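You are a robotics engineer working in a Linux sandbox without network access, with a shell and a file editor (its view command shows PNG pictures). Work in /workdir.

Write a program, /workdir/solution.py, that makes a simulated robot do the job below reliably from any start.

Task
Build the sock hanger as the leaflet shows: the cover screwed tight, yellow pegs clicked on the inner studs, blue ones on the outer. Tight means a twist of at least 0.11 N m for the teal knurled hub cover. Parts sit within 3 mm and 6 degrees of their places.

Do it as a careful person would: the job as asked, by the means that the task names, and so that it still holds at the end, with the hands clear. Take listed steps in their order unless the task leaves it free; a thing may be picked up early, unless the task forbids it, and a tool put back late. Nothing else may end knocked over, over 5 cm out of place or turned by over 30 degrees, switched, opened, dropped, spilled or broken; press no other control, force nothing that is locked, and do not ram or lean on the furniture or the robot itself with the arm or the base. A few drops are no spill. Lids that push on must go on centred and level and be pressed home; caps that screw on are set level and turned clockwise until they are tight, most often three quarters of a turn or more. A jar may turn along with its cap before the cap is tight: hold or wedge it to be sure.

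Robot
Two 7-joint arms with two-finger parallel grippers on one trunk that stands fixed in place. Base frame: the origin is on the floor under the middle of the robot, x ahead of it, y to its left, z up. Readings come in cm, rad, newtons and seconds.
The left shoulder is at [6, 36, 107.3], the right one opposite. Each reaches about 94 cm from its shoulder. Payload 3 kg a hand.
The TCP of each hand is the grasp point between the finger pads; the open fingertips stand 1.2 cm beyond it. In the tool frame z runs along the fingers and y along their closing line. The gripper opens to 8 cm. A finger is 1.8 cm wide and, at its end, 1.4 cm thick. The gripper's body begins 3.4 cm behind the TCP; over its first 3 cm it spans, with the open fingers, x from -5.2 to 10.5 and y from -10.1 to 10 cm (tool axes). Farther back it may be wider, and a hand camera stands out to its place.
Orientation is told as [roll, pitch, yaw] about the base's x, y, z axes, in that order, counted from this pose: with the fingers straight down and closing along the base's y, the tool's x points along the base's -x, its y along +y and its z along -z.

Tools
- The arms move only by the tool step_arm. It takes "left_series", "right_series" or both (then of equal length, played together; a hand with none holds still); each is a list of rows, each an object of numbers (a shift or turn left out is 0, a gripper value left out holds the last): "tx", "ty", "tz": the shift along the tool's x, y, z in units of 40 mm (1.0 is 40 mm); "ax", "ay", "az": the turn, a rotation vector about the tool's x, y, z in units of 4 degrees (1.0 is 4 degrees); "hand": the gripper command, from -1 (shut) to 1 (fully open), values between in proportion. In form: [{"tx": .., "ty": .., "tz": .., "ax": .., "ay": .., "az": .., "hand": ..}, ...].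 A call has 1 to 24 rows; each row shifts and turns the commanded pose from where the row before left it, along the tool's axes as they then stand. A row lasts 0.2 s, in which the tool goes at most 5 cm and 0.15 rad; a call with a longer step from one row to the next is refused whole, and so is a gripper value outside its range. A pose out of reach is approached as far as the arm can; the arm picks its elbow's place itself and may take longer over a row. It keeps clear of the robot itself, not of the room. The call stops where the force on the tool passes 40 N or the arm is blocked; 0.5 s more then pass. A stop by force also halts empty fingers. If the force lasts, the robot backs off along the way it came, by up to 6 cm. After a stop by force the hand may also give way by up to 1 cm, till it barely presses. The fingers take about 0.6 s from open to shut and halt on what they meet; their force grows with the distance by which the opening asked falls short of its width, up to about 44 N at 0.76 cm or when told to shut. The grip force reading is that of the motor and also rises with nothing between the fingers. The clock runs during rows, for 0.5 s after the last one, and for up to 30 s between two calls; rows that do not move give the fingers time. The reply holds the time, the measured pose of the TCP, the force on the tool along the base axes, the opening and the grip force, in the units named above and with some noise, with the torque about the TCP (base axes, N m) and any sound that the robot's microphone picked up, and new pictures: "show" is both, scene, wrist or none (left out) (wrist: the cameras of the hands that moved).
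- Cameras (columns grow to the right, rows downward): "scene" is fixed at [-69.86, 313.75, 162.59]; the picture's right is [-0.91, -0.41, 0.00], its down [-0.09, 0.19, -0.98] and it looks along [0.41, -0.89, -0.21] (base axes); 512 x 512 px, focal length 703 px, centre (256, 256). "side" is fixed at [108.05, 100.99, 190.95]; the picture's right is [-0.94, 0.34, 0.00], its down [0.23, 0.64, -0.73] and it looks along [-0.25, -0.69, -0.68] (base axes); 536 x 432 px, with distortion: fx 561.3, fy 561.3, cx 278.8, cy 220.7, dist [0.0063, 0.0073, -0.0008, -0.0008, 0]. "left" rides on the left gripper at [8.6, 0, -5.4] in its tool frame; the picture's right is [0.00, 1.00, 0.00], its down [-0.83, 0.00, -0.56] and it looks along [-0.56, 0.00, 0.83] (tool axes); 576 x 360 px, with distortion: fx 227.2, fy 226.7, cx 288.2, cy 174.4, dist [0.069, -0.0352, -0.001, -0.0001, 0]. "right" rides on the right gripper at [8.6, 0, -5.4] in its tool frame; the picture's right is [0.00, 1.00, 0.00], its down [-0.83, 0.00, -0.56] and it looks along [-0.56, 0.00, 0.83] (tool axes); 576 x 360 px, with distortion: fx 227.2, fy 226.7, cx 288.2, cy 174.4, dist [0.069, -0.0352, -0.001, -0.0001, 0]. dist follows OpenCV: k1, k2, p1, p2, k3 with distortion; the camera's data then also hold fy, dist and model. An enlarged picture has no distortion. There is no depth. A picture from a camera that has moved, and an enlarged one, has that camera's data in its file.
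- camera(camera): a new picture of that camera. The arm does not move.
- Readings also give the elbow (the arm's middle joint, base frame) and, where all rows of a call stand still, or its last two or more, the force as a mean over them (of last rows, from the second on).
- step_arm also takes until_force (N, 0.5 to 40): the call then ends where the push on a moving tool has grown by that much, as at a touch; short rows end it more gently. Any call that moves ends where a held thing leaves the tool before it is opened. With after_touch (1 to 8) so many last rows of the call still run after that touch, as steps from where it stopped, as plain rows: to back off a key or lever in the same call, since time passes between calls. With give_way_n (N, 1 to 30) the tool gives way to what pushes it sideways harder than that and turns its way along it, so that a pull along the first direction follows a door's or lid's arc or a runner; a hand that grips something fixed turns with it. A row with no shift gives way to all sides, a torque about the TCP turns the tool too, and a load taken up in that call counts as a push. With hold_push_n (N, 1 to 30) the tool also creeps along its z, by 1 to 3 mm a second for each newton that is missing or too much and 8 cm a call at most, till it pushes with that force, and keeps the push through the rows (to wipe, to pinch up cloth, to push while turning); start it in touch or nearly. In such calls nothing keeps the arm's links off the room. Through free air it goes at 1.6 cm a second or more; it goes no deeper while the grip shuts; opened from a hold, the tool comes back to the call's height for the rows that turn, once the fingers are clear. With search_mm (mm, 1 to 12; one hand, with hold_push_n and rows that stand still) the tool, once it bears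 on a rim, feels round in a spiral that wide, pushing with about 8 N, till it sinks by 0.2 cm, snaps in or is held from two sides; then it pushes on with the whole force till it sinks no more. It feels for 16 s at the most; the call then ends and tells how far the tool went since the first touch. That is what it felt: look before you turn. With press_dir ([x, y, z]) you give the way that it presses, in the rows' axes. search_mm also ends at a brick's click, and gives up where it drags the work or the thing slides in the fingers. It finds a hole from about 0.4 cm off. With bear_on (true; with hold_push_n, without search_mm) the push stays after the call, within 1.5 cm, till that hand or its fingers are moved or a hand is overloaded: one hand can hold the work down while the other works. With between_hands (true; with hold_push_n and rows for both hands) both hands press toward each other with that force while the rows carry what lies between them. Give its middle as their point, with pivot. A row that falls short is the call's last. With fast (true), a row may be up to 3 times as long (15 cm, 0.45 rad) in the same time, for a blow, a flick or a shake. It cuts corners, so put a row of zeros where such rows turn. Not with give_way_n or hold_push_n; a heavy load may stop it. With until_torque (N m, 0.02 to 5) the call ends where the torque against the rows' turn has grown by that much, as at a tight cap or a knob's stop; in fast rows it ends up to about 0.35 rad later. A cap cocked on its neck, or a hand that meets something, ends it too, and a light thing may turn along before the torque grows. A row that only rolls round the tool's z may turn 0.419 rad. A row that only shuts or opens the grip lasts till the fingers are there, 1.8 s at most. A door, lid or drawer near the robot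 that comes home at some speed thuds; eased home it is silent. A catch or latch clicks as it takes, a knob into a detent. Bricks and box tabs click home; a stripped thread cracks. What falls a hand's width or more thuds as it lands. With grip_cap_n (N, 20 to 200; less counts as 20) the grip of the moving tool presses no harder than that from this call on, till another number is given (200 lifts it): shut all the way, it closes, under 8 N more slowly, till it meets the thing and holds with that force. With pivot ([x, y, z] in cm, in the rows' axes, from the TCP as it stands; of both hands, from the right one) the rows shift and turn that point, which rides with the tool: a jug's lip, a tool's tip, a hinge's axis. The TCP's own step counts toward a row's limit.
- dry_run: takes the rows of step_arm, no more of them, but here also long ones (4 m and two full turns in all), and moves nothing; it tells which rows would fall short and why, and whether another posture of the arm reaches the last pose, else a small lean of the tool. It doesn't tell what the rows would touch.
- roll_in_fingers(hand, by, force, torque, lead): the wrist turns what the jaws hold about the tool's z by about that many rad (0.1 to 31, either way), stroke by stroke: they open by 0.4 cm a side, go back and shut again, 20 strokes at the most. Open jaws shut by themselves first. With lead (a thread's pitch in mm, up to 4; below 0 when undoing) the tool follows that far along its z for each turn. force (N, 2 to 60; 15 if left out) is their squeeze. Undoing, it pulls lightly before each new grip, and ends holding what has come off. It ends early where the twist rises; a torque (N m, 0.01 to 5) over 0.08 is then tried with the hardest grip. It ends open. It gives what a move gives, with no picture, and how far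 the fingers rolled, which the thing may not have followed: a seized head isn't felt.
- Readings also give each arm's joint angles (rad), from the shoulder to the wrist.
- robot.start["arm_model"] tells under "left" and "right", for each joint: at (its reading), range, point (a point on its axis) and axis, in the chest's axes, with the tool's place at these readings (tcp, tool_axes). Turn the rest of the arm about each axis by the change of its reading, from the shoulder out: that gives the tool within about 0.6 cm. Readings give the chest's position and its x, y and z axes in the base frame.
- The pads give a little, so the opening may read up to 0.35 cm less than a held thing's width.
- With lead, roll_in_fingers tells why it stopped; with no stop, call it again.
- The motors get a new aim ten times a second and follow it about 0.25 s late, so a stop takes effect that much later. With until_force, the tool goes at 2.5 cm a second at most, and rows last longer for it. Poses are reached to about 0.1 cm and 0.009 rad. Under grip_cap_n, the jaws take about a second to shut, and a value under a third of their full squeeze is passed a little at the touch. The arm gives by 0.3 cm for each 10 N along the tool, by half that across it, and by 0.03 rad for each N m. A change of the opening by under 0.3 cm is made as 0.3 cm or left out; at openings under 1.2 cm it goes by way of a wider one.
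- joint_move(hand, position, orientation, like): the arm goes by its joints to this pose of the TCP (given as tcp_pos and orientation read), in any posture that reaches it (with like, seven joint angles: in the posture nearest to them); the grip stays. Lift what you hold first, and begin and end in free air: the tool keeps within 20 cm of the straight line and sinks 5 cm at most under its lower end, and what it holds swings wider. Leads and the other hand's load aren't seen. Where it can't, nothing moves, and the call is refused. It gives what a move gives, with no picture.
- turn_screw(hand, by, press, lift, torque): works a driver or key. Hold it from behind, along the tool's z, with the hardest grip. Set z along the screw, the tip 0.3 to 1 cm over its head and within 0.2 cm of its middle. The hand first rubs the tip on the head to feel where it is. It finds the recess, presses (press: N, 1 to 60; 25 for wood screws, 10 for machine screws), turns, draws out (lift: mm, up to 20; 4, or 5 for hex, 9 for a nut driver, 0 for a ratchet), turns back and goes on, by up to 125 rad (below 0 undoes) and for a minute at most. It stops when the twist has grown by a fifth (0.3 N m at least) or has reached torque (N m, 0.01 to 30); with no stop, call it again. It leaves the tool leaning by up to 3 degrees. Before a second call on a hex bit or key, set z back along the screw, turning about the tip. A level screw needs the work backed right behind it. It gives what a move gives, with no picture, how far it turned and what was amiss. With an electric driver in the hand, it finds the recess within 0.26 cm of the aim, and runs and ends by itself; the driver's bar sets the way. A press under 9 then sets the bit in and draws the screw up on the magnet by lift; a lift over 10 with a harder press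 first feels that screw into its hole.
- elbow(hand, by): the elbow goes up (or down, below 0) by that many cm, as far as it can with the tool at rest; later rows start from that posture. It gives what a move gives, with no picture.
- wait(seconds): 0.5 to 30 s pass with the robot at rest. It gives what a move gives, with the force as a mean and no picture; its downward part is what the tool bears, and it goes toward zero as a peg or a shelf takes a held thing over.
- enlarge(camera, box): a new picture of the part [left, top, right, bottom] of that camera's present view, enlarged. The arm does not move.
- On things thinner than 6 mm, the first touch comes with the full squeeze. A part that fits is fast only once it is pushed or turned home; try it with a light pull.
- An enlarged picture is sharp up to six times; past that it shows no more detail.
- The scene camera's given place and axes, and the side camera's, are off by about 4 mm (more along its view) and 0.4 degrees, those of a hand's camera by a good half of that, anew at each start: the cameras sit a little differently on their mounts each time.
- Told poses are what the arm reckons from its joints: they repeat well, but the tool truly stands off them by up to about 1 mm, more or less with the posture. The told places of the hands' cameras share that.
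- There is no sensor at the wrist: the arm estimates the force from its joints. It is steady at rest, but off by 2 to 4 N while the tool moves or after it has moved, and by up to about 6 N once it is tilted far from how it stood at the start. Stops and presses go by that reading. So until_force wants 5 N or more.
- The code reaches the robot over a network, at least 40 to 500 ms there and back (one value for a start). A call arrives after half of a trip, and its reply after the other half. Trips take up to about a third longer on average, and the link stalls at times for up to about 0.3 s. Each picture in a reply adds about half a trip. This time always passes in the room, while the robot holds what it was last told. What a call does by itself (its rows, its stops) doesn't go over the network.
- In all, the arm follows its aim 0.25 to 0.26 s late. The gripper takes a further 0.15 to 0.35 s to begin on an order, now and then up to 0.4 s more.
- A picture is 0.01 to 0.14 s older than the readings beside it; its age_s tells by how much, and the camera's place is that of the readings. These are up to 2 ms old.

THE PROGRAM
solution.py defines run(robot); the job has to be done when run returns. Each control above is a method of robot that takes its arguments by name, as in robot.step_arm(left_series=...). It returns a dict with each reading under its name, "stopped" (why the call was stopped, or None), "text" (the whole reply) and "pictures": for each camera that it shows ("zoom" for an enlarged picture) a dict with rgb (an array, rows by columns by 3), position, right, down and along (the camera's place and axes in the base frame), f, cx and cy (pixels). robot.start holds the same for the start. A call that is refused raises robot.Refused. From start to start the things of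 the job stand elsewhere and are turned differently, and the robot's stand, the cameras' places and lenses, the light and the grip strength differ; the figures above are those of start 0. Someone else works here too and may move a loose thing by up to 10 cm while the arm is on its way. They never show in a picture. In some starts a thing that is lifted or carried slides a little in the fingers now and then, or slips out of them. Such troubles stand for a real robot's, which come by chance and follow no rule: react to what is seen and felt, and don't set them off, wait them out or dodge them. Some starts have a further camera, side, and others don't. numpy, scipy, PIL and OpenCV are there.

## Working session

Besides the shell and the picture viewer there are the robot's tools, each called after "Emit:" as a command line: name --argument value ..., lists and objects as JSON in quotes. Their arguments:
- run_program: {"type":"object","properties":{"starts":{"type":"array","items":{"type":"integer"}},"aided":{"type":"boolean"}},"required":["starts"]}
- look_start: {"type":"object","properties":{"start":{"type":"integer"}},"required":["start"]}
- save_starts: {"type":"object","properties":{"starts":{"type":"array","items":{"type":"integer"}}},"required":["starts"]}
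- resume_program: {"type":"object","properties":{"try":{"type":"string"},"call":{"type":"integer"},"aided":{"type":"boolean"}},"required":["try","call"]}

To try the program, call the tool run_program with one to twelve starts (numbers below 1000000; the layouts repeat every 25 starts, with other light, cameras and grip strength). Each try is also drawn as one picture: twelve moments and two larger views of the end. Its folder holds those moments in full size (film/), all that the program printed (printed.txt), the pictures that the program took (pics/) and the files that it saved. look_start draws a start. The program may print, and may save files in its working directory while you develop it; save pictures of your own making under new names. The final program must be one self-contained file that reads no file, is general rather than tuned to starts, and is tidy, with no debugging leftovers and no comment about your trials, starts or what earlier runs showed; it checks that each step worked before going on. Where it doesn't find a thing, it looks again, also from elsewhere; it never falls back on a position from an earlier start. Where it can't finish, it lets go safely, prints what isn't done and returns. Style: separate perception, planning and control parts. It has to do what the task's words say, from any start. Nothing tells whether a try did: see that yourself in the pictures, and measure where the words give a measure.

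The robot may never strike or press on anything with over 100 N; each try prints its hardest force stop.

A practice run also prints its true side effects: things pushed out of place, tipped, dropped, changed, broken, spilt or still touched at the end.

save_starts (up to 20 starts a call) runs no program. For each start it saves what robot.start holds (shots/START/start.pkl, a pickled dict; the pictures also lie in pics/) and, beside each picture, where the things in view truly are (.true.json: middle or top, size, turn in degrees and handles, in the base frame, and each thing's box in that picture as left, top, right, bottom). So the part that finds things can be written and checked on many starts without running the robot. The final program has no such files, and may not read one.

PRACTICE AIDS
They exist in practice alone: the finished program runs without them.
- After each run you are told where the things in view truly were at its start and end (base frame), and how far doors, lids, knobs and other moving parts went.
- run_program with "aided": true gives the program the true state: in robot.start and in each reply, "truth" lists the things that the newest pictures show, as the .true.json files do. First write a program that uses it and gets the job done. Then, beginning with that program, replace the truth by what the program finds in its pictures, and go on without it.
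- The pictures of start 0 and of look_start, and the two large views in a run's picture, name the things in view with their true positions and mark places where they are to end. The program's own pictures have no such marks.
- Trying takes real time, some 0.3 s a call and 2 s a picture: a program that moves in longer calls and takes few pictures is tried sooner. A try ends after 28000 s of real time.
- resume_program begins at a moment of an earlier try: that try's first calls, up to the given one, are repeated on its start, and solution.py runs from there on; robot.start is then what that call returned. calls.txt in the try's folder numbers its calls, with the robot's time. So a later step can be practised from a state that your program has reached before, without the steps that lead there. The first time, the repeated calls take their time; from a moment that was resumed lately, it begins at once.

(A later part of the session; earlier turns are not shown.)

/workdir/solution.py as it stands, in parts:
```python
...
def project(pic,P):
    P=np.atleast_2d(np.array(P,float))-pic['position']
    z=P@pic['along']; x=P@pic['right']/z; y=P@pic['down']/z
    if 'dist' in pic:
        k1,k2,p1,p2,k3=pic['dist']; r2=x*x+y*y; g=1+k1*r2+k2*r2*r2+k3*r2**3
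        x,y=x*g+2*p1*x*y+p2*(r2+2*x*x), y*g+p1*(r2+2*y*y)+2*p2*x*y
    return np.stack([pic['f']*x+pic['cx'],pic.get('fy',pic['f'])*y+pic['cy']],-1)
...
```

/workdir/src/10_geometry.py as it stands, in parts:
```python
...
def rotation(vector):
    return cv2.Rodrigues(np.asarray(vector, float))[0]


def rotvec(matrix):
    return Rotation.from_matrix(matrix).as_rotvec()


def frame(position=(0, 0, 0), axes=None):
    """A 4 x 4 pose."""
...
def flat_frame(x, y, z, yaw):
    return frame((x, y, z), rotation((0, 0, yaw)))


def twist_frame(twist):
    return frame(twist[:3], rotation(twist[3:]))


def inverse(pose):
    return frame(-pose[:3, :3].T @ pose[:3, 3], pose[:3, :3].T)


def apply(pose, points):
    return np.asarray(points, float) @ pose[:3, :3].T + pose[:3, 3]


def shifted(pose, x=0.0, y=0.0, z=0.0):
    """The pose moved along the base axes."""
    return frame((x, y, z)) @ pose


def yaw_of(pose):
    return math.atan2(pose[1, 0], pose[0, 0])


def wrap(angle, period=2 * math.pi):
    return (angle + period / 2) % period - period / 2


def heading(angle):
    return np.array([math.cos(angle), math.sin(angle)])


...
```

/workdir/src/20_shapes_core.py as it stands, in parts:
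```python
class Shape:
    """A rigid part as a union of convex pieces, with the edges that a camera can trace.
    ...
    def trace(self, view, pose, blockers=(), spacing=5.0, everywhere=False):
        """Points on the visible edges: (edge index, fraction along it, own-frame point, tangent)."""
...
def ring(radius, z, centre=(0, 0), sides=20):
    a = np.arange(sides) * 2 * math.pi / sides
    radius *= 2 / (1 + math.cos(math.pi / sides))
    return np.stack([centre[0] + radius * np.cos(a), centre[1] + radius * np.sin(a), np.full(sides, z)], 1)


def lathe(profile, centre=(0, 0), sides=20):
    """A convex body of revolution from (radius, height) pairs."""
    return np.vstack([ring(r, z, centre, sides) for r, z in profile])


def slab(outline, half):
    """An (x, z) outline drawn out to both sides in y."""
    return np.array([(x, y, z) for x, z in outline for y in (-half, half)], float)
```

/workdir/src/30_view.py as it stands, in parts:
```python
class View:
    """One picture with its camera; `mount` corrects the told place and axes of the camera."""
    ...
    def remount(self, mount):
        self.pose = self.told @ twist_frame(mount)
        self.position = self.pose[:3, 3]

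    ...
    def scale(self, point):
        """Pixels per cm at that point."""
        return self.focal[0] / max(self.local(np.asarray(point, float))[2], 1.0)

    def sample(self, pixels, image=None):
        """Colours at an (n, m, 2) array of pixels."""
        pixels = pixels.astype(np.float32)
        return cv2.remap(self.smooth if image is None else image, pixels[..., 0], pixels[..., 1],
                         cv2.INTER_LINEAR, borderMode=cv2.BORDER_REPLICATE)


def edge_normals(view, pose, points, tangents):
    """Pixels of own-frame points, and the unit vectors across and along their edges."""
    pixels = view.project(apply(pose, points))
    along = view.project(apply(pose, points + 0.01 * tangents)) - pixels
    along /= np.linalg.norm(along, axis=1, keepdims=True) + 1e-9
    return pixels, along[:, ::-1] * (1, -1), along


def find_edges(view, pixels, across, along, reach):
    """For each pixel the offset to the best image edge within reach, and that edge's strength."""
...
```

View /workdir/m0.png

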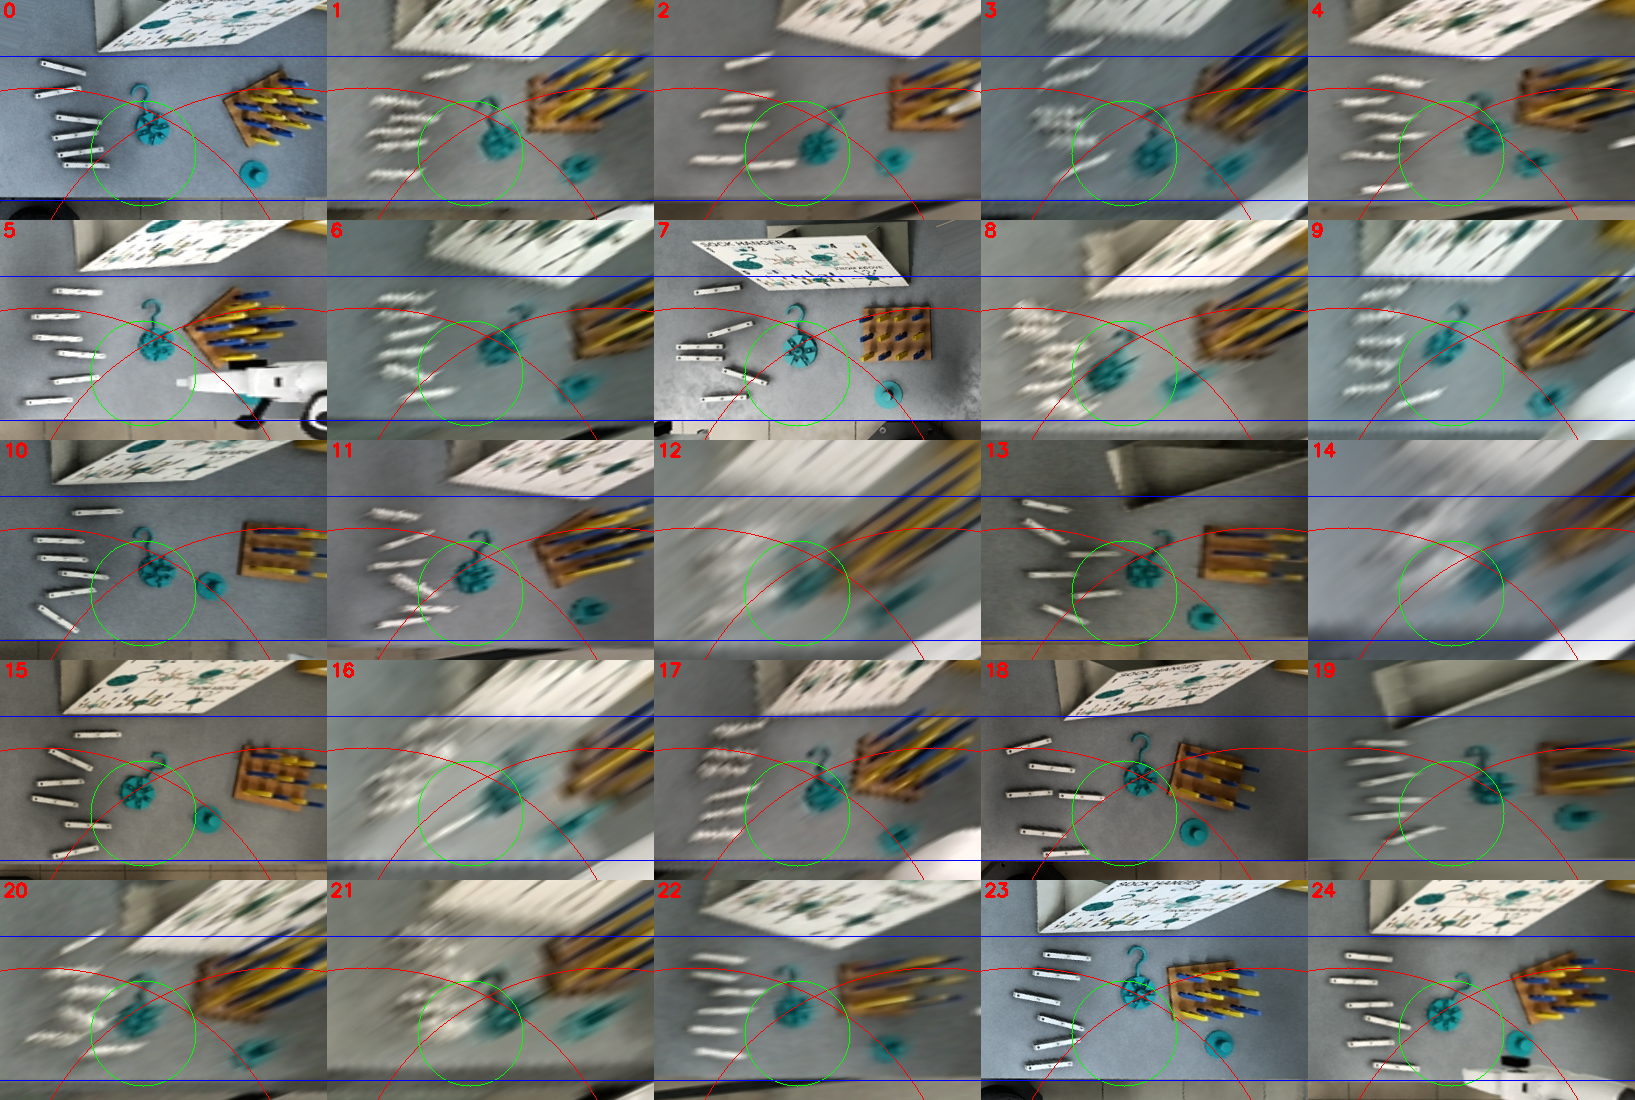

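```bash
cd /workdir; cat > src/00_head.py <<'EOF'
"""Builds the sock hanger: six arms into the hub, the cover screwed tight, then the pegs.

Units are cm, rad and newtons. Poses are 4 x 4 matrices in the robot's base frame.
"""

import itertools
import math

import cv2
import numpy as np
from scipy.spatial import ConvexHull
from scipy.spatial.transform import Rotation

EOF
cat > src/25_parts.py <<'EOF'
# Dimensions of the parts. Each part's origin is at its underside: the hub's and the cover's on
# their axis (the hub's x along the spoke that lies 30 degrees clockwise of the hook), an arm's
# under its hole with x along it, a peg's in its socket with x across its wide side.
SPOKES = 6
HUB_RADIUS, PIN_CIRCLE, POST_TOP, HOOK_TIP = 5.0, 3.1, 2.8, 14.2
ARM_ROOT, ARM_END, ARM_SIDE, STUD_TOP = -0.9, 12.7, 1.4, 2.3
STUDS = {"yellow": 5.7, "blue": 11.5}
COVER_RADIUS, COVER_TOP, KNOB_WIDTH = 4.15, 2.1, 3.0
PEG_TOP, PEG_THICKNESS, PEG_WIDTH = 6.4, 1.2, 1.56
BOARD_HALF, BOARD_TOP = (10.0, 7.5), 0.8
SEATS = [np.array([x, y, BOARD_TOP]) for x in (-7.5, -2.5, 2.5, 7.5) for y in (-5.0, 0.0, 5.0)]
STAR_RADIUS = PIN_CIRCLE + ARM_END


def spoke_frame(index):
    """The place of an arm in the hub's frame."""
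    return flat_frame(0, 0, 0, index * 2 * math.pi / SPOKES) @ frame((PIN_CIRCLE, 0, 0))


def hub_pieces():
    pieces = [lathe([(4.97, 0), (4.97, 0.34)], sides=32), lathe([(1.19, 0.1), (1.19, 1.26)], sides=24),
              lathe([(0.4, 0.5), (0.4, POST_TOP - 0.11), (0.3, POST_TOP - 0.02)], sides=16)]
    wedge = [(x, y, z) for x, y in ((1.72, 0), (4.585, 1.745), (4.945, 0), (4.585, -1.745)) for z in (0.1, 0.89)]
    for k in range(SPOKES):
        pieces.append(apply(spoke_frame(k), lathe([(0.36, 0.1), (0.36, 1.19), (0.28, 1.27)], sides=16)))
        pieces.append(apply(flat_frame(0, 0, 0, (k + 0.5) * math.pi / 3), wedge))
    return pieces


def arm_pieces():
    pieces = [box(ARM_ROOT, 2.11, -0.7, 0.7, 0.4, ARM_SIDE), box(2.11, ARM_END - 0.03, -0.68, 0.68, 0.08, 1.35)]
    return pieces + [lathe([(0.3, 1.0), (0.3, 2.21), (0.22, 2.29)], (x, 0), 16) for x in STUDS.values()]


def cover_pieces():
    return [lathe([(COVER_RADIUS, 0), (COVER_RADIUS, 0.27)], sides=40),
            lathe([(1.52, 0.1), (1.52, COVER_TOP - 0.14), (1.42, COVER_TOP - 0.04)], sides=32)]


def peg_pieces():
    head = [(side * x, z) for side in (1, -1) for x, z in ((0.72, 3.55), (0.78, 4.9), (0.37, PEG_TOP))]
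    legs = [[(side * x, z) for x, z in ((0.75, 1.4), (1.02, 1.4), (0.72, 3.55), (0.2, 3.55))] for side in (1, -1)]
    return [lathe([(0.66, 0), (0.66, 1.15), (0.23, 1.4)], sides=24), lathe([(0.23, 1.39), (0.23, 3.55)], sides=12),
            slab(head, 0.585)] + [slab(leg, 0.585) for leg in legs]


HUB = Shape(hub_pieces())
ARM = Shape(arm_pieces(), marks=[ring(0.4, ARM_SIDE)])
COVER = Shape(cover_pieces())
PEG = Shape(peg_pieces())
BOARD = Shape([box(-BOARD_HALF[0], BOARD_HALF[0], -BOARD_HALF[1], BOARD_HALF[1], 0, BOARD_TOP)])

# The gripper, in its tool frame.
FINGERTIP, FINGER_HALF, FINGER_THICKNESS = 1.2, 0.9, 1.4


def gripper_pieces(opening):
    pieces = [box(-2.3, 2.3, -10.2, 10.2, -10, -3.4), box(-5.2, -2.3, -1.8, 1.8, -8, -3.6)]
    for side in (1, -1):
        inner = opening / 2
        pad = box(-FINGER_HALF, FINGER_HALF, inner, inner + FINGER_THICKNESS, -0.6, FINGERTIP)
        stem = np.vstack([box(-0.95, 0.95, inner + 0.6, inner + 1.45, -0.7, -0.6),
                          box(-1.1, 1.1, inner + 1.0, inner + 2.65, -3.4, -2.2)])
        pieces += [pad * (1, side, 1), stem * (1, side, 1)]
    return pieces


EOF
cat > src/35_fit.py <<'EOF'
class Fit:
    """A fitted pose; `support` is the share of the part's visible edges that the picture confirms."""

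    def __init__(self, pose, support, count):
        self.pose, self.support, self.count = pose, support, count


ON_TABLE = (2.0, 2.0, 0.03, 0.0, 0.0, 0.3)
STAGES = (0.3, 0.2, 0.12, 0.07, 0.04, 0.03)


def match_edges(shape, pose, view, reach, blockers=()):
    """Own-frame edge points with their pixels, normals, offsets to the image edges and weights."""
    points, tangents = shape.trace(view, pose, blockers, spacing=4.0)[2:]
    if len(points) == 0:
        return None
    pixels, across, along = edge_normals(view, pose, points, tangents)
    reach = max(reach * view.scale(apply(pose, points.mean(0))), 1.6)
    offset, strength = find_edges(view, pixels, across, along, reach)
    return points, pixels, across, offset, np.clip((strength - 1.5) / 6, 0, 1), reach


def robust_step(slopes, offsets, weights, widths, drift, sigma):
    """The parameter step that best explains the offsets, under a Gaussian prior."""
    step = np.zeros(len(sigma))
    for _ in range(5):
        weight = weights / (1 + ((offsets - slopes @ step) / widths) ** 2) ** 2 / (20 + 10 * widths ** 2)
        step = np.linalg.solve(slopes.T @ (slopes * weight[:, None]) + np.diag(sigma ** -2.0),
                               slopes.T @ (weight * offsets) - drift / sigma ** 2)
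    return step


def fit_pose(shape, start, views, sigma=ON_TABLE, stages=STAGES, blockers=(), pivot=(0, 0, 0)):
    """Refines a pose on image edges; sigma is the freedom along and about the part's own axes."""
    sigma = np.array(sigma, float)
    free = np.flatnonzero(sigma)
    twist = np.zeros(6)

    def placed(change):
        return start @ frame(pivot) @ twist_frame(change) @ frame(-np.array(pivot, float))

    for reach in stages:
        rows = []
        for view in views:
            found = match_edges(shape, placed(twist), view, reach, blockers)
            if found:
                points, pixels, across, offset, weight, width = found
                slopes = [((view.project(apply(placed(twist + 1e-4 * np.eye(6)[k]), points)) - pixels) * across).sum(1)
                          for k in free]
                rows.append((np.array(slopes).T / 1e-4, offset, weight, np.full(len(offset), 0.5 * width)))
        if not rows:
            return Fit(start, 0.0, 0)
        twist[free] += robust_step(*map(np.concatenate, zip(*rows)), twist[free], sigma[free])
    return rate_pose(shape, placed(twist), views, blockers)


def rate_pose(shape, pose, views, blockers=()):
    hits = []
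    for view in views:
        found = match_edges(shape, pose, view, 0.12, blockers)
        if found:
            hits.append(found[4] * (np.abs(found[3]) < max(0.4 * found[5], 1.0)))
    hits = np.concatenate(hits) if hits else np.zeros(0)
    return Fit(pose, float(hits.mean()) if len(hits) else 0.0, len(hits))


def search_pose(shape, start, view, spans, step, blockers=(), pivot=(0, 0, 0), lever=5.0):
    """The best pose on a grid round the start; spans are half widths along and about the own axes."""
    points, tangents = shape.trace(view, start, blockers, spacing=6.0)[2:]
    if len(points) < 10:
        return start
    pick = np.linspace(0, len(points) - 1, min(len(points), 300)).astype(int)
    points, tangents = points[pick], tangents[pick]
    across = edge_normals(view, start, points, tangents)[1].astype(np.float32)
    blur = max(0.5 * step * view.scale(apply(start, points.mean(0))), 0.7)
    image = cv2.GaussianBlur(np.sqrt(view.smooth + 8.0) * 22, (0, 0), blur)
    slope_u, slope_v = (cv2.Sobel(image, cv2.CV_32F, a, b) * (blur / 8) for a, b in ((1, 0), (0, 1)))
    axes = [np.linspace(-span, span, 2 * int(math.ceil(span * (1 if k < 3 else lever) / step)) + 1)
            for k, span in enumerate(spans)]
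    shifts = np.array(list(itertools.product(*axes[:3])))
    best = (-np.inf, start)
    for turn in itertools.product(*axes[3:]):
        turned = (points - pivot) @ rotation(turn).T + pivot
        pixels = view.project(apply(start, turned[None] + shifts[:, None]))
        du, dv = view.sample(pixels, slope_u), view.sample(pixels, slope_v)
        square = np.linalg.norm(du * across[:, :1] + dv * across[:, 1:], axis=2)
        skew = np.linalg.norm(du * across[:, 1:] - dv * across[:, :1], axis=2)
        score = (np.maximum(square - skew, 0) / (square + 10)).mean(1)
        k = score.argmax()
        if score[k] > best[0]:
            best = (score[k], start @ frame(shifts[k] + pivot, rotation(turn)) @ frame(-np.array(pivot, float)))
    return best[1]


def fit_mount(shape, poses, views, mount):
    """The camera's error on its mount, and the part's pose, from several views of one resting part."""
    count = len(views)
    sigma = np.array([0.3] * 3 + [0.004] * 3 + [3.0, 3.0, 3.0, 0.5] + [0.03] * (3 * count))
    start = poses[0]
    state = np.concatenate([mount, np.zeros(4 + 3 * count)])

    def arrange(values, k):
        views[k].remount(values[:6])
        return shifted(start @ flat_frame(*values[6:10]), *values[10 + 3 * k:13 + 3 * k])

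    for stage, reach in enumerate((0.06, 0.08, 0.06, 0.04, 0.03, 0.03)):
        rows = []
        for k, view in enumerate(views):
            pose = arrange(state, k)
            points, pixels, across, offset, weight, width = match_edges(shape, pose if stage else poses[k], view, reach)
            target = pixels + offset[:, None] * across
            pixels = view.project(apply(pose, points))
            slopes = []
            for nudge in 1e-4 * np.eye(len(state)):
                moved = apply(arrange(state + nudge, k), points)
                slopes.append(((view.project(moved) - pixels) * across).sum(1) / 1e-4)
            rows.append((np.array(slopes).T, ((target - pixels) * across).sum(1), weight,
                         np.full(len(offset), 0.5 * width if stage else 15.0)))
        state += robust_step(*map(np.concatenate, zip(*rows)), state, sigma)
    for view in views:
        view.remount(state[:6])
    return state[:6], start @ flat_frame(*state[6:10])


EOF
cat > src/50_control.py <<'EOF'
# ============================================================================
# Control
# ============================================================================

FINGERS_DOWN = np.diag([-1.0, 1.0, -1.0])
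CAMERA_IN_TOOL = frame((8.6, 0, -5.4), np.array([[0, 1, 0], [-0.8267, 0, -0.5626], [-0.5626, 0, 0.8267]]).T)
FULL_OPENING = 8.0


def tool_pose(position, yaw, lean=0.0):
    """Fingers down, the camera on the side opposite to `yaw`; a lean lifts the camera's side."""
    return frame(position, rotation((0, 0, yaw)) @ rotation((0, lean, 0)) @ FINGERS_DOWN)


def tool_angles(pose):
    """The yaw and the lean of a tool pose."""
    yaw = math.atan2(-pose[0, 1], pose[1, 1])
    return yaw, math.atan2(-heading(yaw) @ pose[:2, 2], -pose[2, 2])


class Hand:
    """One arm with its gripper and camera."""

    def __init__(self, rig, side):
        self.rig, self.robot, self.side = rig, rig.robot, side
        start = rig.reading
        self.shoulder = np.array(start["chest position"]) + start["arm_model"][side]["point"][0]
        self.wrist_middle = -0.785 if side == "left" else 0.785
        self.lens = {k: v for k, v in start["pictures"][side].items()}
        self.mount = np.zeros(6)

    def read(self, name):
        return self.rig.reading[f"{self.side}_{name}"]

    @property
    def pose(self):
        turn = Rotation.from_euler("xyz", self.read("orientation")).as_matrix()
        return frame(self.read("tcp_pos"), turn @ FINGERS_DOWN)

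    @property
    def position(self):
        return np.array(self.read("tcp_pos"), float)

    @property
    def width(self):
        return self.read("grip_width")

    @property
    def force(self):
        return np.array(self.read("force"), float)

    def bearing(self, position):
        return math.atan2(position[1] - self.shoulder[1], position[0] - self.shoulder[0])

    def wrist_turn(self, pose):
        """How far the last joint stands from the middle of its range."""
        return wrap(tool_angles(pose)[0] - self.bearing(pose[:3, 3]) - self.wrist_middle)

    def slack(self, pose):
        """How many cm are left before the arm is stretched at this pose."""
        flange = pose[:3, 3] - 20.7 * pose[:3, 2] - self.shoulder
        along = flange @ pose[:3, 2]
        return 71.9 - math.hypot(math.sqrt(max(flange @ flange - along ** 2, 0.0)) - 8.8, along)

    def reaches(self, pose, slack=1.0):
        return self.slack(pose) >= slack and abs(self.wrist_turn(pose)) < 2.75

    def path(self, start, goal, step):
        """Poses from start to goal, turning the wrist the way that its range allows."""
        (yaw0, lean0), (yaw1, lean1) = tool_angles(start), tool_angles(goal)
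        turn = (self.wrist_turn(goal) + self.bearing(goal[:3, 3])) - (self.wrist_turn(start) + self.bearing(start[:3, 3]))
        if abs(wrap(yaw1 - yaw0)) < 0.3 and abs(self.wrist_turn(start)) > 2.6 and abs(self.wrist_turn(goal)) > 2.6:
            turn = wrap(yaw1 - yaw0)
        rolls = [rotvec(tool_pose(p[:3, 3], *tool_angles(p))[:3, :3].T @ p[:3, :3]) for p in (start, goal)]
        shift = goal[:3, 3] - start[:3, 3]
        angle = math.hypot(turn, lean1 - lean0) + np.linalg.norm(rolls[1] - rolls[0])
        count = max(1, math.ceil(np.linalg.norm(shift) / step), math.ceil(angle / min(0.14, 0.06 * step)))
        return [tool_pose(start[:3, 3] + t * shift, yaw0 + t * turn, lean0 + t * (lean1 - lean0))
                @ frame(axes=rotation(rolls[0] + t * (rolls[1] - rolls[0])))
                for t in np.arange(1, count + 1) / count]

    def step(self, rows, **options):
        return self.rig.call("step_arm", **{f"{self.side}_series": rows}, **options)

    def move(self, *goals, step=4.5, opening=None, rest=0, **options):
        """Goes through the poses by `step` cm a row; tells whether nothing stopped it."""
        poses = [self.pose]
        for goal in goals:
            poses += self.path(poses[-1], goal, step)
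        poses += poses[-1:] * rest
        for first in range(1, len(poses), 24):
            rows, last = [], self.pose
            for pose in poses[first:first + 24]:
                change = inverse(last) @ pose
                values = np.concatenate([change[:3, 3] / 4, np.degrees(rotvec(change[:3, :3])) / 4])
                rows.append(dict(zip(("tx", "ty", "tz", "ax", "ay", "az"), map(float, values))))
                if opening is not None:
                    rows[-1]["hand"] = 2 * opening / FULL_OPENING - 1
                last = pose
            if self.step(rows, **options)["stopped"]:
                return False
        return True

    def open(self, opening):
        self.step([{"hand": 2 * opening / FULL_OPENING - 1}])

    def view_of(self, picture):
        fingers = Shape(screens=gripper_pieces(self.width))
        view = View(picture, self.mount)
        view.tool = view.told @ inverse(CAMERA_IN_TOOL)
        view.blockers = [(fingers, view.tool)]
        return view

    def picture(self):
        return self.view_of(self.rig.call("camera", camera=self.side)["pictures"][self.side])

    def close_up(self, points, border=0.5):
        """An enlarged picture that holds these points."""
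        camera = self.pose @ CAMERA_IN_TOOL
        wide = View(dict(self.lens, position=camera[:3, 3], right=camera[:3, 0], down=camera[:3, 1],
                         along=camera[:3, 2]), self.mount)
        pixels = np.clip(wide.project(points), 0, wide.size)
        half = np.ptp(pixels, axis=0) / 2 + border * wide.scale(np.mean(points, axis=0))
        half = wide.size / 2 * np.clip((2 * half / wide.size).max(), 1 / 6, 1)
        middle = np.clip((pixels.min(0) + pixels.max(0)) / 2, half, wide.size - half)
        corners = [int(v) for v in np.concatenate([middle - half, middle + half]).round()]
        return self.view_of(self.rig.call("enlarge", camera=self.side, box=corners)["pictures"]["zoom"])


class Rig:
    """The robot with its latest readings."""

    def __init__(self, robot):
        self.robot, self.reading = robot, dict(robot.start)
        self.left, self.right = Hand(self, "left"), Hand(self, "right")

    def call(self, name, **arguments):
        reply = getattr(self.robot, name)(**arguments)
        self.reading.update(reply)
        return reply


EOF
cat > dev/dbg.py <<'EOF'
np.set_printoptions(precision=3,suppress=True,linewidth=200)
def xyyaw(p): return np.array([*p[:3,3],np.degrees(yaw_of(p))])
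def tw(p): return np.concatenate([p[:3,3],np.degrees(rotvec(p[:3,:3]))])
_KNOWN=('t:','left_','right_','chest','left joints','right joints')
def extra(r): return ' | '.join(l for l in r['text'].split('\n') if not l.startswith(_KNOWN))
def show(h,tag='',goal=None):
    r=h.rig.reading
    print(f"{tag:10s} t={r['t']} p={h.position} o={h.read('orientation')} F={h.force} M={h.read('moment')} w={h.width} gf={h.read('gripper_force')}", '' if goal is None else f'err={tw(inverse(goal)@h.pose)}', r['stopped'] or '', extra(r),flush=True)
_n=[0]
def dump(view,items,tag='',blockers=()):
    sc=1.5
    im=cv2.resize(view.rgb[...,::-1],None,fx=sc,fy=sc,interpolation=cv2.INTER_CUBIC)
    for sh,pose in items:
        p=sh.trace(view,pose,blockers,spacing=5)[2]
        for u in view.project(apply(pose,p)):
            cv2.circle(im,tuple(((u+0.5)*sc*8-4).round().astype(int)),7,(0,0,255),-1,cv2.LINE_AA,3)
    _n[0]+=1
    cv2.imwrite('ov%03d_%s.jpg'%(_n[0],tag),im)
def outline(shape,pose): return apply(pose,shape.corners)
EOF
cat > dev/mk.sh <<'EOF'
#!/bin/bash
# mk.sh experiment.py : build solution.py from src + dbg + experiment
cd /workdir; cat src/*.py dev/dbg.py "$@" > solution.py; python3 -m py_compile solution.py
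EOF
chmod +x dev/mk.sh
sed -i "s/^for f in (.*/for f in sorted(glob.glob('\/workdir\/src\/*.py')):/; s/exec(open(.*/exec(compile(open(f).read(),f,'exec'))/" dev/lib.py
cat > dev/e1.py <<'EOF'
def calib(h,hub,yaws):
    views=[];poses=[]
    c=hub[:3,3]
    for yaw,lean in yaws:
        T=tool_pose((0,0,0),yaw,lean); cam=T@CAMERA_IN_TOOL
        pos=c+[0,0,1]-(cam[:3,3]+16*cam[:3,2])+np.append(heading(yaw),0)*1.0
        g=tool_pose(pos,yaw,lean); print('slack',h.slack(g),h.wrist_turn(g))
        h.move(g); show(h,'cal',g)
        v=h.close_up(outline(HUB,hub))
        p=search_pose(HUB,hub,v,(0.8,0.8,0,0,0,0.1),0.12)
        f=fit_pose(HUB,p,[v],(1,1,0.4,0,0,0.2)); print(xyyaw(f.pose),f.support,f.count)
        views.append(v); poses.append(f.pose)
    h.mount,hub=fit_mount(HUB,poses,views,h.mount); print('mount',h.mount,xyyaw(hub))
    for v in views: f=fit_pose(HUB,hub,[v],(1,1,0.4,0,0,0.2)); print('  ',xyyaw(f.pose),f.support)
    return hub
def run(robot):
    rig=Rig(robot); L,R=rig.left,rig.right
    hub=flat_frame(72.9,2.08,74,0.843-math.pi/3)
    g=tool_pose((72.9,2.08,82),0); L.move(g,opening=3); show(L,'hover',g)
    for i in range(3): L.move(g); show(L,'again',g)
    for i in range(2): L.step([{}]); show(L,'still',g)
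    for d in ((0.05,0,0),(0.05,0.05,0),(0.02,0.05,0.05),(0,0,0)):
        q=shifted(g,*d); L.move(q); show(L,'small',q)
    g=tool_pose((72.9,2.08,76.8),0); L.move(g,step=1.5); show(L,'down',g)
    L.open(0); show(L,'shut',g)
    L.move(shifted(g,z=0.4),step=1); show(L,'lift')
    g=tool_pose((65.5,2,77.2),math.radians(16-48.3)); L.move(g,step=1.5); show(L,'carry',g)
    L.move(shifted(g,z=-0.45),step=0.3,rest=2); show(L,'set',g)
    L.open(3); L.move(shifted(g,z=6))
    hub=flat_frame(65.5,2,74,math.radians(16-60))
    hub=calib(L,hub,[(0.6,0),(-0.8,-0.25),(-2.2,0),(-3.4,0.45)])
    L.move(shifted(L.pose,z=8),tool_pose((50,40,98),-1.57))
    R.move(tool_pose((55,-30,98),0),tool_pose((64,0,90),0))
    calib(R,hub,[(-0.6,0),(0.8,-0.25),(2.2,0),(3.4,0.45)])
    R.move(shifted(R.pose,z=8),tool_pose((48,-40,98),0))
EOF
dev/mk.sh dev/e1.py
```

```text
(no output)
```

Emit:
run_program --starts '[0]' --aided true

```text
start 0: the program ran to its end; ended at 61 s after 37 calls; force stops 0; side effects: none; picture: runs/006_start0/film.png
truly, at the start (base frame, cm): teal hanger hub middle [77.4, 3.6, 75.3], turned -72.0 degrees; white hanger arm middle [62.2, 22.3, 75.1], turned -91.0 degrees; white hanger arm middle [66.2, 24.1, 75.1], turned -82.0 degrees; white hanger arm middle [71.2, 25.5, 75.1], turned -82.0 degrees; white hanger arm middle [75.8, 24.6, 75.1], turned -97.0 degrees; white hanger arm middle [91.2, 29.2, 75.1], turned -103.0 degrees; white hanger arm middle [84.0, 30.8, 75.1], turned -79.0 degrees; teal knurled hub cover middle [59.2, -28.6, 75.0], turned -84.0 degrees; yellow hanger peg middle [70.8, -27.6, 78.0], turned -62.0 degrees; yellow hanger peg middle [82.7, -38.3, 78.0], turned -62.0 degrees; yellow hanger peg middle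 [75.5, -36.4, 78.0], turned -62.0 degrees; yellow hanger peg middle [78.0, -29.5, 78.0], turned -62.0 degrees; yellow hanger peg middle [82.8, -26.9, 78.0], turned -62.0 degrees; yellow hanger peg middle [85.2, -31.3, 78.0], turned -62.0 degrees; blue hanger peg middle [73.1, -32.0, 78.0], turned -62.0 degrees; blue hanger peg middle [77.8, -40.9, 78.0], turned -62.0 degrees
truly, at the end (base frame, cm): teal hanger hub middle [70.1, 0.9, 75.3], turned -104.0 degrees; white hanger arm middle [62.2, 22.3, 75.1], turned -91.0 degrees; white hanger arm middle [66.2, 24.1, 75.1], turned -82.0 degrees; white hanger arm middle [71.2, 25.5, 75.1], turned -82.0 degrees; white hanger arm middle [75.8, 24.6, 75.1], turned -97.0 degrees; white hanger arm middle [91.2, 29.2, 75.1], turned -103.0 degrees; white hanger arm middle [84.0, 30.8, 75.1], turned -79.0 degrees; teal knurled hub cover middle [59.2, -28.6, 75.0], turned -84.0 degrees; yellow hanger peg middle [70.8, -27.6, 78.0], turned -62.0 degrees; yellow hanger peg middle [82.7, -38.3, 78.0], turned -62.0 degrees; yellow hanger peg middle [75.5, -36.4, 78.0], turned -62.0 degrees; yellow hanger peg middle [78.0, -29.5, 78.0], turned -62.0 degrees; yellow hanger peg middle [82.8, -26.9, 78.0], turned -62.0 degrees; yellow hanger peg middle [85.2, -31.3, 78.0], turned -62.0 degrees; blue hanger peg middle [73.1, -32.0, 78.0], turned -62.0 degrees; blue hanger peg middle [77.8, -40.9, 78.0], turned -62.0 degrees
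 17.665005291851315 0.4985535669308332
cal        t=26.0 p=[64.62  2.94 82.42] o=[0.002, -0.25, -0.803] F=[-1.9 -1.2  0.1] M=[0.07, -0.17, 0.03] w=2.95 gf=0.1 err=[-0.021  0.024  0.072 -0.072 -0.     0.167]  
[ 65.723   1.888  73.785 -44.234] 0.8718401193618774 1285
slack 12.119815476226009 -0.8872927463323714
cal        t=29.4 p=[65.16  1.62 82.79] o=[0.0, -0.007, -2.201] F=[-1.4 -0.3 -2.6] M=[-0.03, -0.11, -0.18] w=2.95 gf=0.0 err=[ 0.091 -0.051  0.037  0.    -0.401  0.057]  
[ 65.497   1.744  73.771 -44.139] 0.8525392413139343 1171
slack 22.858421087570704 -2.0798602234212256
cal        t=32.6 p=[61.57  2.97 82.28] o=[-0.011, 0.454, 2.876] F=[-0.5 -0.4 -0.6] M=[0.03, -0.23, 0.21] w=2.95 gf=0.0 err=[ 0.021  0.066 -0.054  0.45   0.231  0.369]  
[ 65.397   1.837  73.739 -44.069] 0.9092462658882141 925
mount [-0.119 -0.12  -0.13  -0.002  0.001  0.001] [ 65.521   1.926  73.838 -44.165]
   [ 65.529   1.92   73.858 -44.204] 0.8941258192062378
   [ 65.534   1.934  73.815 -44.268] 0.8801363110542297
   [ 65.499   1.924  73.831 -44.161] 0.8522000312805176
   [ 65.523   1.91   73.849 -44.091] 0.9099807739257812
slack 9.756117000907338 -1.9446600004615764
cal        t=43.5 p=[66.04  1.67 82.79] o=[0.007, 0.0, -0.598] F=[-1.   0.2  1.3] M=[-0.15, -0.15, 0.02] w=8.0 gf=0.0 err=[ 0.026  0.082 -0.124 -0.401  0.    -0.115]  
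[ 65.667   2.25   73.684 -44.177] 0.8930455446243286 1169
slack 15.677772830430214 -0.5480225188983692
cal        t=46.8 p=[64.66  0.88 82.24] o=[-0.002, -0.25, 0.803] F=[1.4 2.3 1.1] M=[-0.14, 0.06, 0.08] w=8.0 gf=0.0 err=[ 0.044 -0.111  0.074  0.072 -0.    -0.167]  
[ 65.475   2.16   73.653 -44.15 ] 0.9104104042053223 1289
slack 10.027002477621117 0.8391022435317135
cal        t=50.3 p=[65.12  2.5  82.61] o=[0.005, -0.004, 2.197] F=[1.  0.2 1.1] M=[-0.03, 0.0, 0.08] w=8.0 gf=0.0 err=[-0.102 -0.014  0.056 -0.286 -0.23   0.171]  
[ 65.49    1.801  73.716 -44.012] 0.8775084614753723 1163
slack 20.65229664822033 2.0291445013944234
cal        t=53.5 p=[61.57  0.87 82.17] o=[0.004, 0.456, -2.874] F=[3.7 2.  0.8] M=[-0.26, 0.34, 0.08] w=8.0 gf=0.0 err=[ 0.006  0.011 -0.118  0.001  0.345 -0.473]  
[ 65.896   1.881  73.76  -44.16 ] 0.8596702218055725 942
mount [-0.207  0.22  -0.204 -0.002 -0.     0.   ] [ 65.62    2.019  73.999 -44.15 ]
   [ 65.624   2.019  73.994 -44.188] 0.8963668942451477
   [ 65.634   2.019  73.98  -44.179] 0.9160229563713074
   [ 65.608   2.002  74.025 -44.038] 0.8792670965194702
   [ 65.626   2.029  73.993 -44.152] 0.865654706954956
```

```bash
cd /workdir; D=$(ls -d runs/* | tail -1); cut -c1-260 $D/printed.txt; tail -1 $D/calls.txt
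```

```text
hover      t=2.2 p=[72.88  2.02 82.05] o=[0.002, 0.0, 0.0] F=[-1.9  0.9  0.1] M=[-0.17, -0.19, -0.2] w=3.02 gf=0.1 err=[ 0.02  -0.06  -0.05  -0.115  0.     0.   ]  
again      t=3.1 p=[72.92  2.06 81.99] o=[0.0, -0.002, 0.0] F=[-3.   0.5 -1.6] M=[-0.06, -0.35, -0.13] w=3.02 gf=0.0 err=[-0.02  -0.02   0.01   0.    -0.115  0.   ]  
again      t=4.0 p=[72.91  2.06 81.99] o=[0.0, -0.002, 0.0] F=[-2.9  0.6 -1.6] M=[-0.06, -0.35, -0.13] w=3.02 gf=0.0 err=[-0.01  -0.02   0.01   0.    -0.115  0.   ]  
again      t=5.0 p=[72.92  2.19 81.97] o=[-0.003, 0.005, 0.0] F=[-1.4  1.   0.5] M=[-0.1, -0.13, -0.14] w=3.02 gf=0.0 err=[-0.02   0.11   0.03   0.172  0.286 -0.   ]  
still      t=5.9 p=[72.91  2.18 81.97] o=[-0.003, 0.005, 0.0] F=[-1.2  1.1  0.7] M=[-0.11, -0.13, -0.14] w=3.02 gf=0.1 err=[-0.01   0.1    0.03   0.172  0.286 -0.   ]  
still      t=6.8 p=[72.91  2.18 81.97] o=[-0.003, 0.005, 0.0] F=[-1.4  1.1  0.6] M=[-0.11, -0.14, -0.14] w=3.02 gf=0.0 err=[-0.01   0.1    0.03   0.172  0.286 -0.   ]  
small      t=7.7 p=[72.95  2.06 82.01] o=[0.0, -0.002, 0.0] F=[-1.   2.3 -1.6] M=[-0.21, -0.1, -0.11] w=3.02 gf=0.0 err=[ 0.    -0.02  -0.01   0.    -0.115  0.   ]  
small      t=8.6 p=[72.95  2.06 82.  ] o=[0.0, -0.002, 0.0] F=[-1.2  2.3 -1.6] M=[-0.23, -0.12, -0.12] w=3.02 gf=0.1 err=[ 0.    -0.07   0.     0.    -0.115  0.   ]  
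small      t=9.5 p=[72.91  2.16 81.97] o=[0.0, -0.002, 0.0] F=[-1.1  1.  -1. ] M=[-0.07, -0.21, -0.07] w=3.02 gf=0.1 err=[ 0.01   0.03   0.08   0.    -0.115  0.   ]  
small      t=10.4 p=[72.94  2.1  82.1 ] o=[-0.003, 0.005, 0.0] F=[-1.   0.3 -0.3] M=[0.01, -0.19, -0.05] w=3.02 gf=0.1 err=[-0.04   0.02  -0.1    0.172  0.286 -0.   ]  
down       t=11.9 p=[72.88  2.06 76.8 ] o=[0.0, -0.002, 0.0] F=[-1.2  0.1  0. ] M=[-0.1, -0.14, 0.02] w=3.02 gf=0.1 err=[ 0.02  -0.02   0.     0.    -0.115  0.   ]  
shut       t=13.2 p=[72.88  2.12 76.76] o=[0.0, -0.002, 0.0] F=[-1.4  0.3  0.8] M=[-0.09, -0.17, 0.01] w=0.65 gf=44.3 err=[ 0.02   0.04   0.04   0.    -0.115  0.   ]  
lift       t=14.0 p=[72.9   2.04 77.18] o=[0.002, 0.0, 0.0] F=[-0.4  0.9 -2.8] M=[-0.11, 0.03, -0.14] w=0.65 gf=43.7   
carry      t=16.1 p=[65.47  2.01 77.18] o=[-0.004, 0.002, -0.56] F=[-1.   0.4 -1.7] M=[0.12, -0.19, -0.24] w=0.65 gf=44.3 err=[ 0.031 -0.008  0.02   0.229  0.114 -0.215]  
set        t=17.6 p=[65.54  2.   76.8 ] o=[0.003, -0.002, -0.569] F=[-1.9  0.5  0.1] M=[0.05, -0.26, -0.1] w=0.65 gf=43.9 err=[-0.034  0.021  0.4   -0.172 -0.115  0.301]  
slack 11.79389847768234 1.8961928542131279
cal        t=22.6 p=[66.04  2.29 82.79] o=[-0.002, -0.003, 0.599] F=[-0.4  1.4 -1.3] M=[-0.17, -0.09, -0.16] w=2.95 gf=0.3 err=[-0.011 -0.066  0.037  0.115 -0.172  0.057]  
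[ 65.59    2.089  73.8   -44.17 ] 0.8942487835884094 1165
slack 17.665005291851315 0.4985535669308332
cal        t=26.0 p=[64.62  2.94 82.42] o=[0.002, -0.25, -0.803] F=[-1.9 -1.2  0.1] M=[0.07, -0.17, 0.03] w=2.95 gf=0.1 err=[-0.021  0.024  0.072 -0.072 -0.     0.167]  
[ 65.723   1.888  73.785 -44.234] 0.8718401193618774 1285
slack 12.119815476226009 -0.8872927463323714
cal        t=29.4 p=[65.16  1.62 82.79] o=[0.0, -0.007, -2.201] F=[-1.4 -0.3 -2.6] M=[-0.03, -0.11, -0.18] w=2.95 gf=0.0 err=[ 0.091 -0.051  0.037  0.    -0.401  0.057]  
[ 65.497   1.744  73.771 -44.139] 0.8525392413139343 1171
slack 22.858421087570704 -2.0798602234212256
cal        t=32.6 p=[61.57  2.97 82.28] o=[-0.011, 0.454, 2.876] F=[-0.5 -0.4 -0.6] M=[0.03, -0.23, 0.21] w=2.95 gf=0.0 err=[ 0.021  0.066 -0.054  0.45   0.231  0.369]  
[ 65.397   1.837  73.739 -44.069] 0.9092462658882141 925
mount [-0.119 -0.12  -0.13  -0.002  0.001  0.001] [ 65.521   1.926  73.838 -44.165]
   [ 65.529   1.92   73.858 -44.204] 0.8941258192062378
   [ 65.534   1.934  73.815 -44.268] 0.8801363110542297
   [ 65.499   1.924  73.831 -44.161] 0.8522000312805176
   [ 65.523   1.91   73.849 -44.091] 0.9099807739257812
slack 9.756117000907338 -1.9446600004615764
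cal        t=43.5 p=[66.04  1.67 82.79] o=[0.007, 0.0, -0.598] F=[-1.   0.2  1.3] M=[-0.15, -0.15, 0.02] w=8.0 gf=0.0 err=[ 0.026  0.082 -0.124 -0.401  0.    -0.115]  
[ 65.667   2.25   73.684 -44.177] 0.8930455446243286 1169
slack 15.677772830430214 -0.5480225188983692
cal        t=46.8 p=[64.66  0.88 82.24] o=[-0.002, -0.25, 0.803] F=[1.4 2.3 1.1] M=[-0.14, 0.06, 0.08] w=8.0 gf=0.0 err=[ 0.044 -0.111  0.074  0.072 -0.    -0.167]  
[ 65.475   2.16   73.653 -44.15 ] 0.9104104042053223 1289
slack 10.027002477621117 0.8391022435317135
cal        t=50.3 p=[65.12  2.5  82.61] o=[0.005, -0.004, 2.197] F=[1.  0.2 1.1] M=[-0.03, 0.0, 0.08] w=8.0 gf=0.0 err=[-0.102 -0.014  0.056 -0.286 -0.23   0.171]  
[ 65.49    1.801  73.716 -44.012] 0.8775084614753723 1163
slack 20.65229664822033 2.0291445013944234
cal        t=53.5 p=[61.57  0.87 82.17] o=[0.004, 0.456, -2.874] F=[3.7 2.  0.8] M=[-0.26, 0.34, 0.08] w=8.0 gf=0.0 err=[ 0.006  0.011 -0.118  0.001  0.345 -0.473]  
[ 65.896   1.881  73.76  -44.16 ] 0.8596702218055725 942
mount [-0.207  0.22  -0.204 -0.002 -0.     0.   ] [ 65.62    2.019  73.999 -44.15 ]
   [ 65.624   2.019  73.994 -44.188] 0.8963668942451477
   [ 65.634   2.019  73.98  -44.179] 0.9160229563713074
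   [ 65.608   2.002  74.025 -44.038] 0.8792670965194702
   [ 65.626   2.029  73.993 -44.152] 0.865654706954956
37 61.3 s step_arm
```

```bash
cd /workdir; cat > dev/e2.py <<'EOF'
def run(robot):
    rig=Rig(robot); L,R=rig.left,rig.right
    g=tool_pose((66,4,88),0); L.move(g); p0=L.position
    c=np.zeros(3)
    def st(d,n=1,extra=[]):
        nonlocal c
        for i in range(n):
            c=c+d
            L.step([dict(tx=-d[0]/4,ty=d[1]/4,tz=-d[2]/4)]+extra)
            print(c,L.position-g[:3,3]-c,L.read('orientation'),L.read('joint angles'))
    print('y'); st(np.array([0,.03,0]),8); st(np.array([0,-.03,0]),8)
    print('x'); st(np.array([.03,0,0]),8); st(np.array([-.03,0,0]),6)
    print('z'); st(np.array([0,0,-.3]),8); st(np.array([0,0,.3]),4)
    print('rest'); st(np.array([0,0,-.3]),4,[{}]*5)
    print('end')
EOF
dev/mk.sh dev/e2.py
```

```text
(no output)
```

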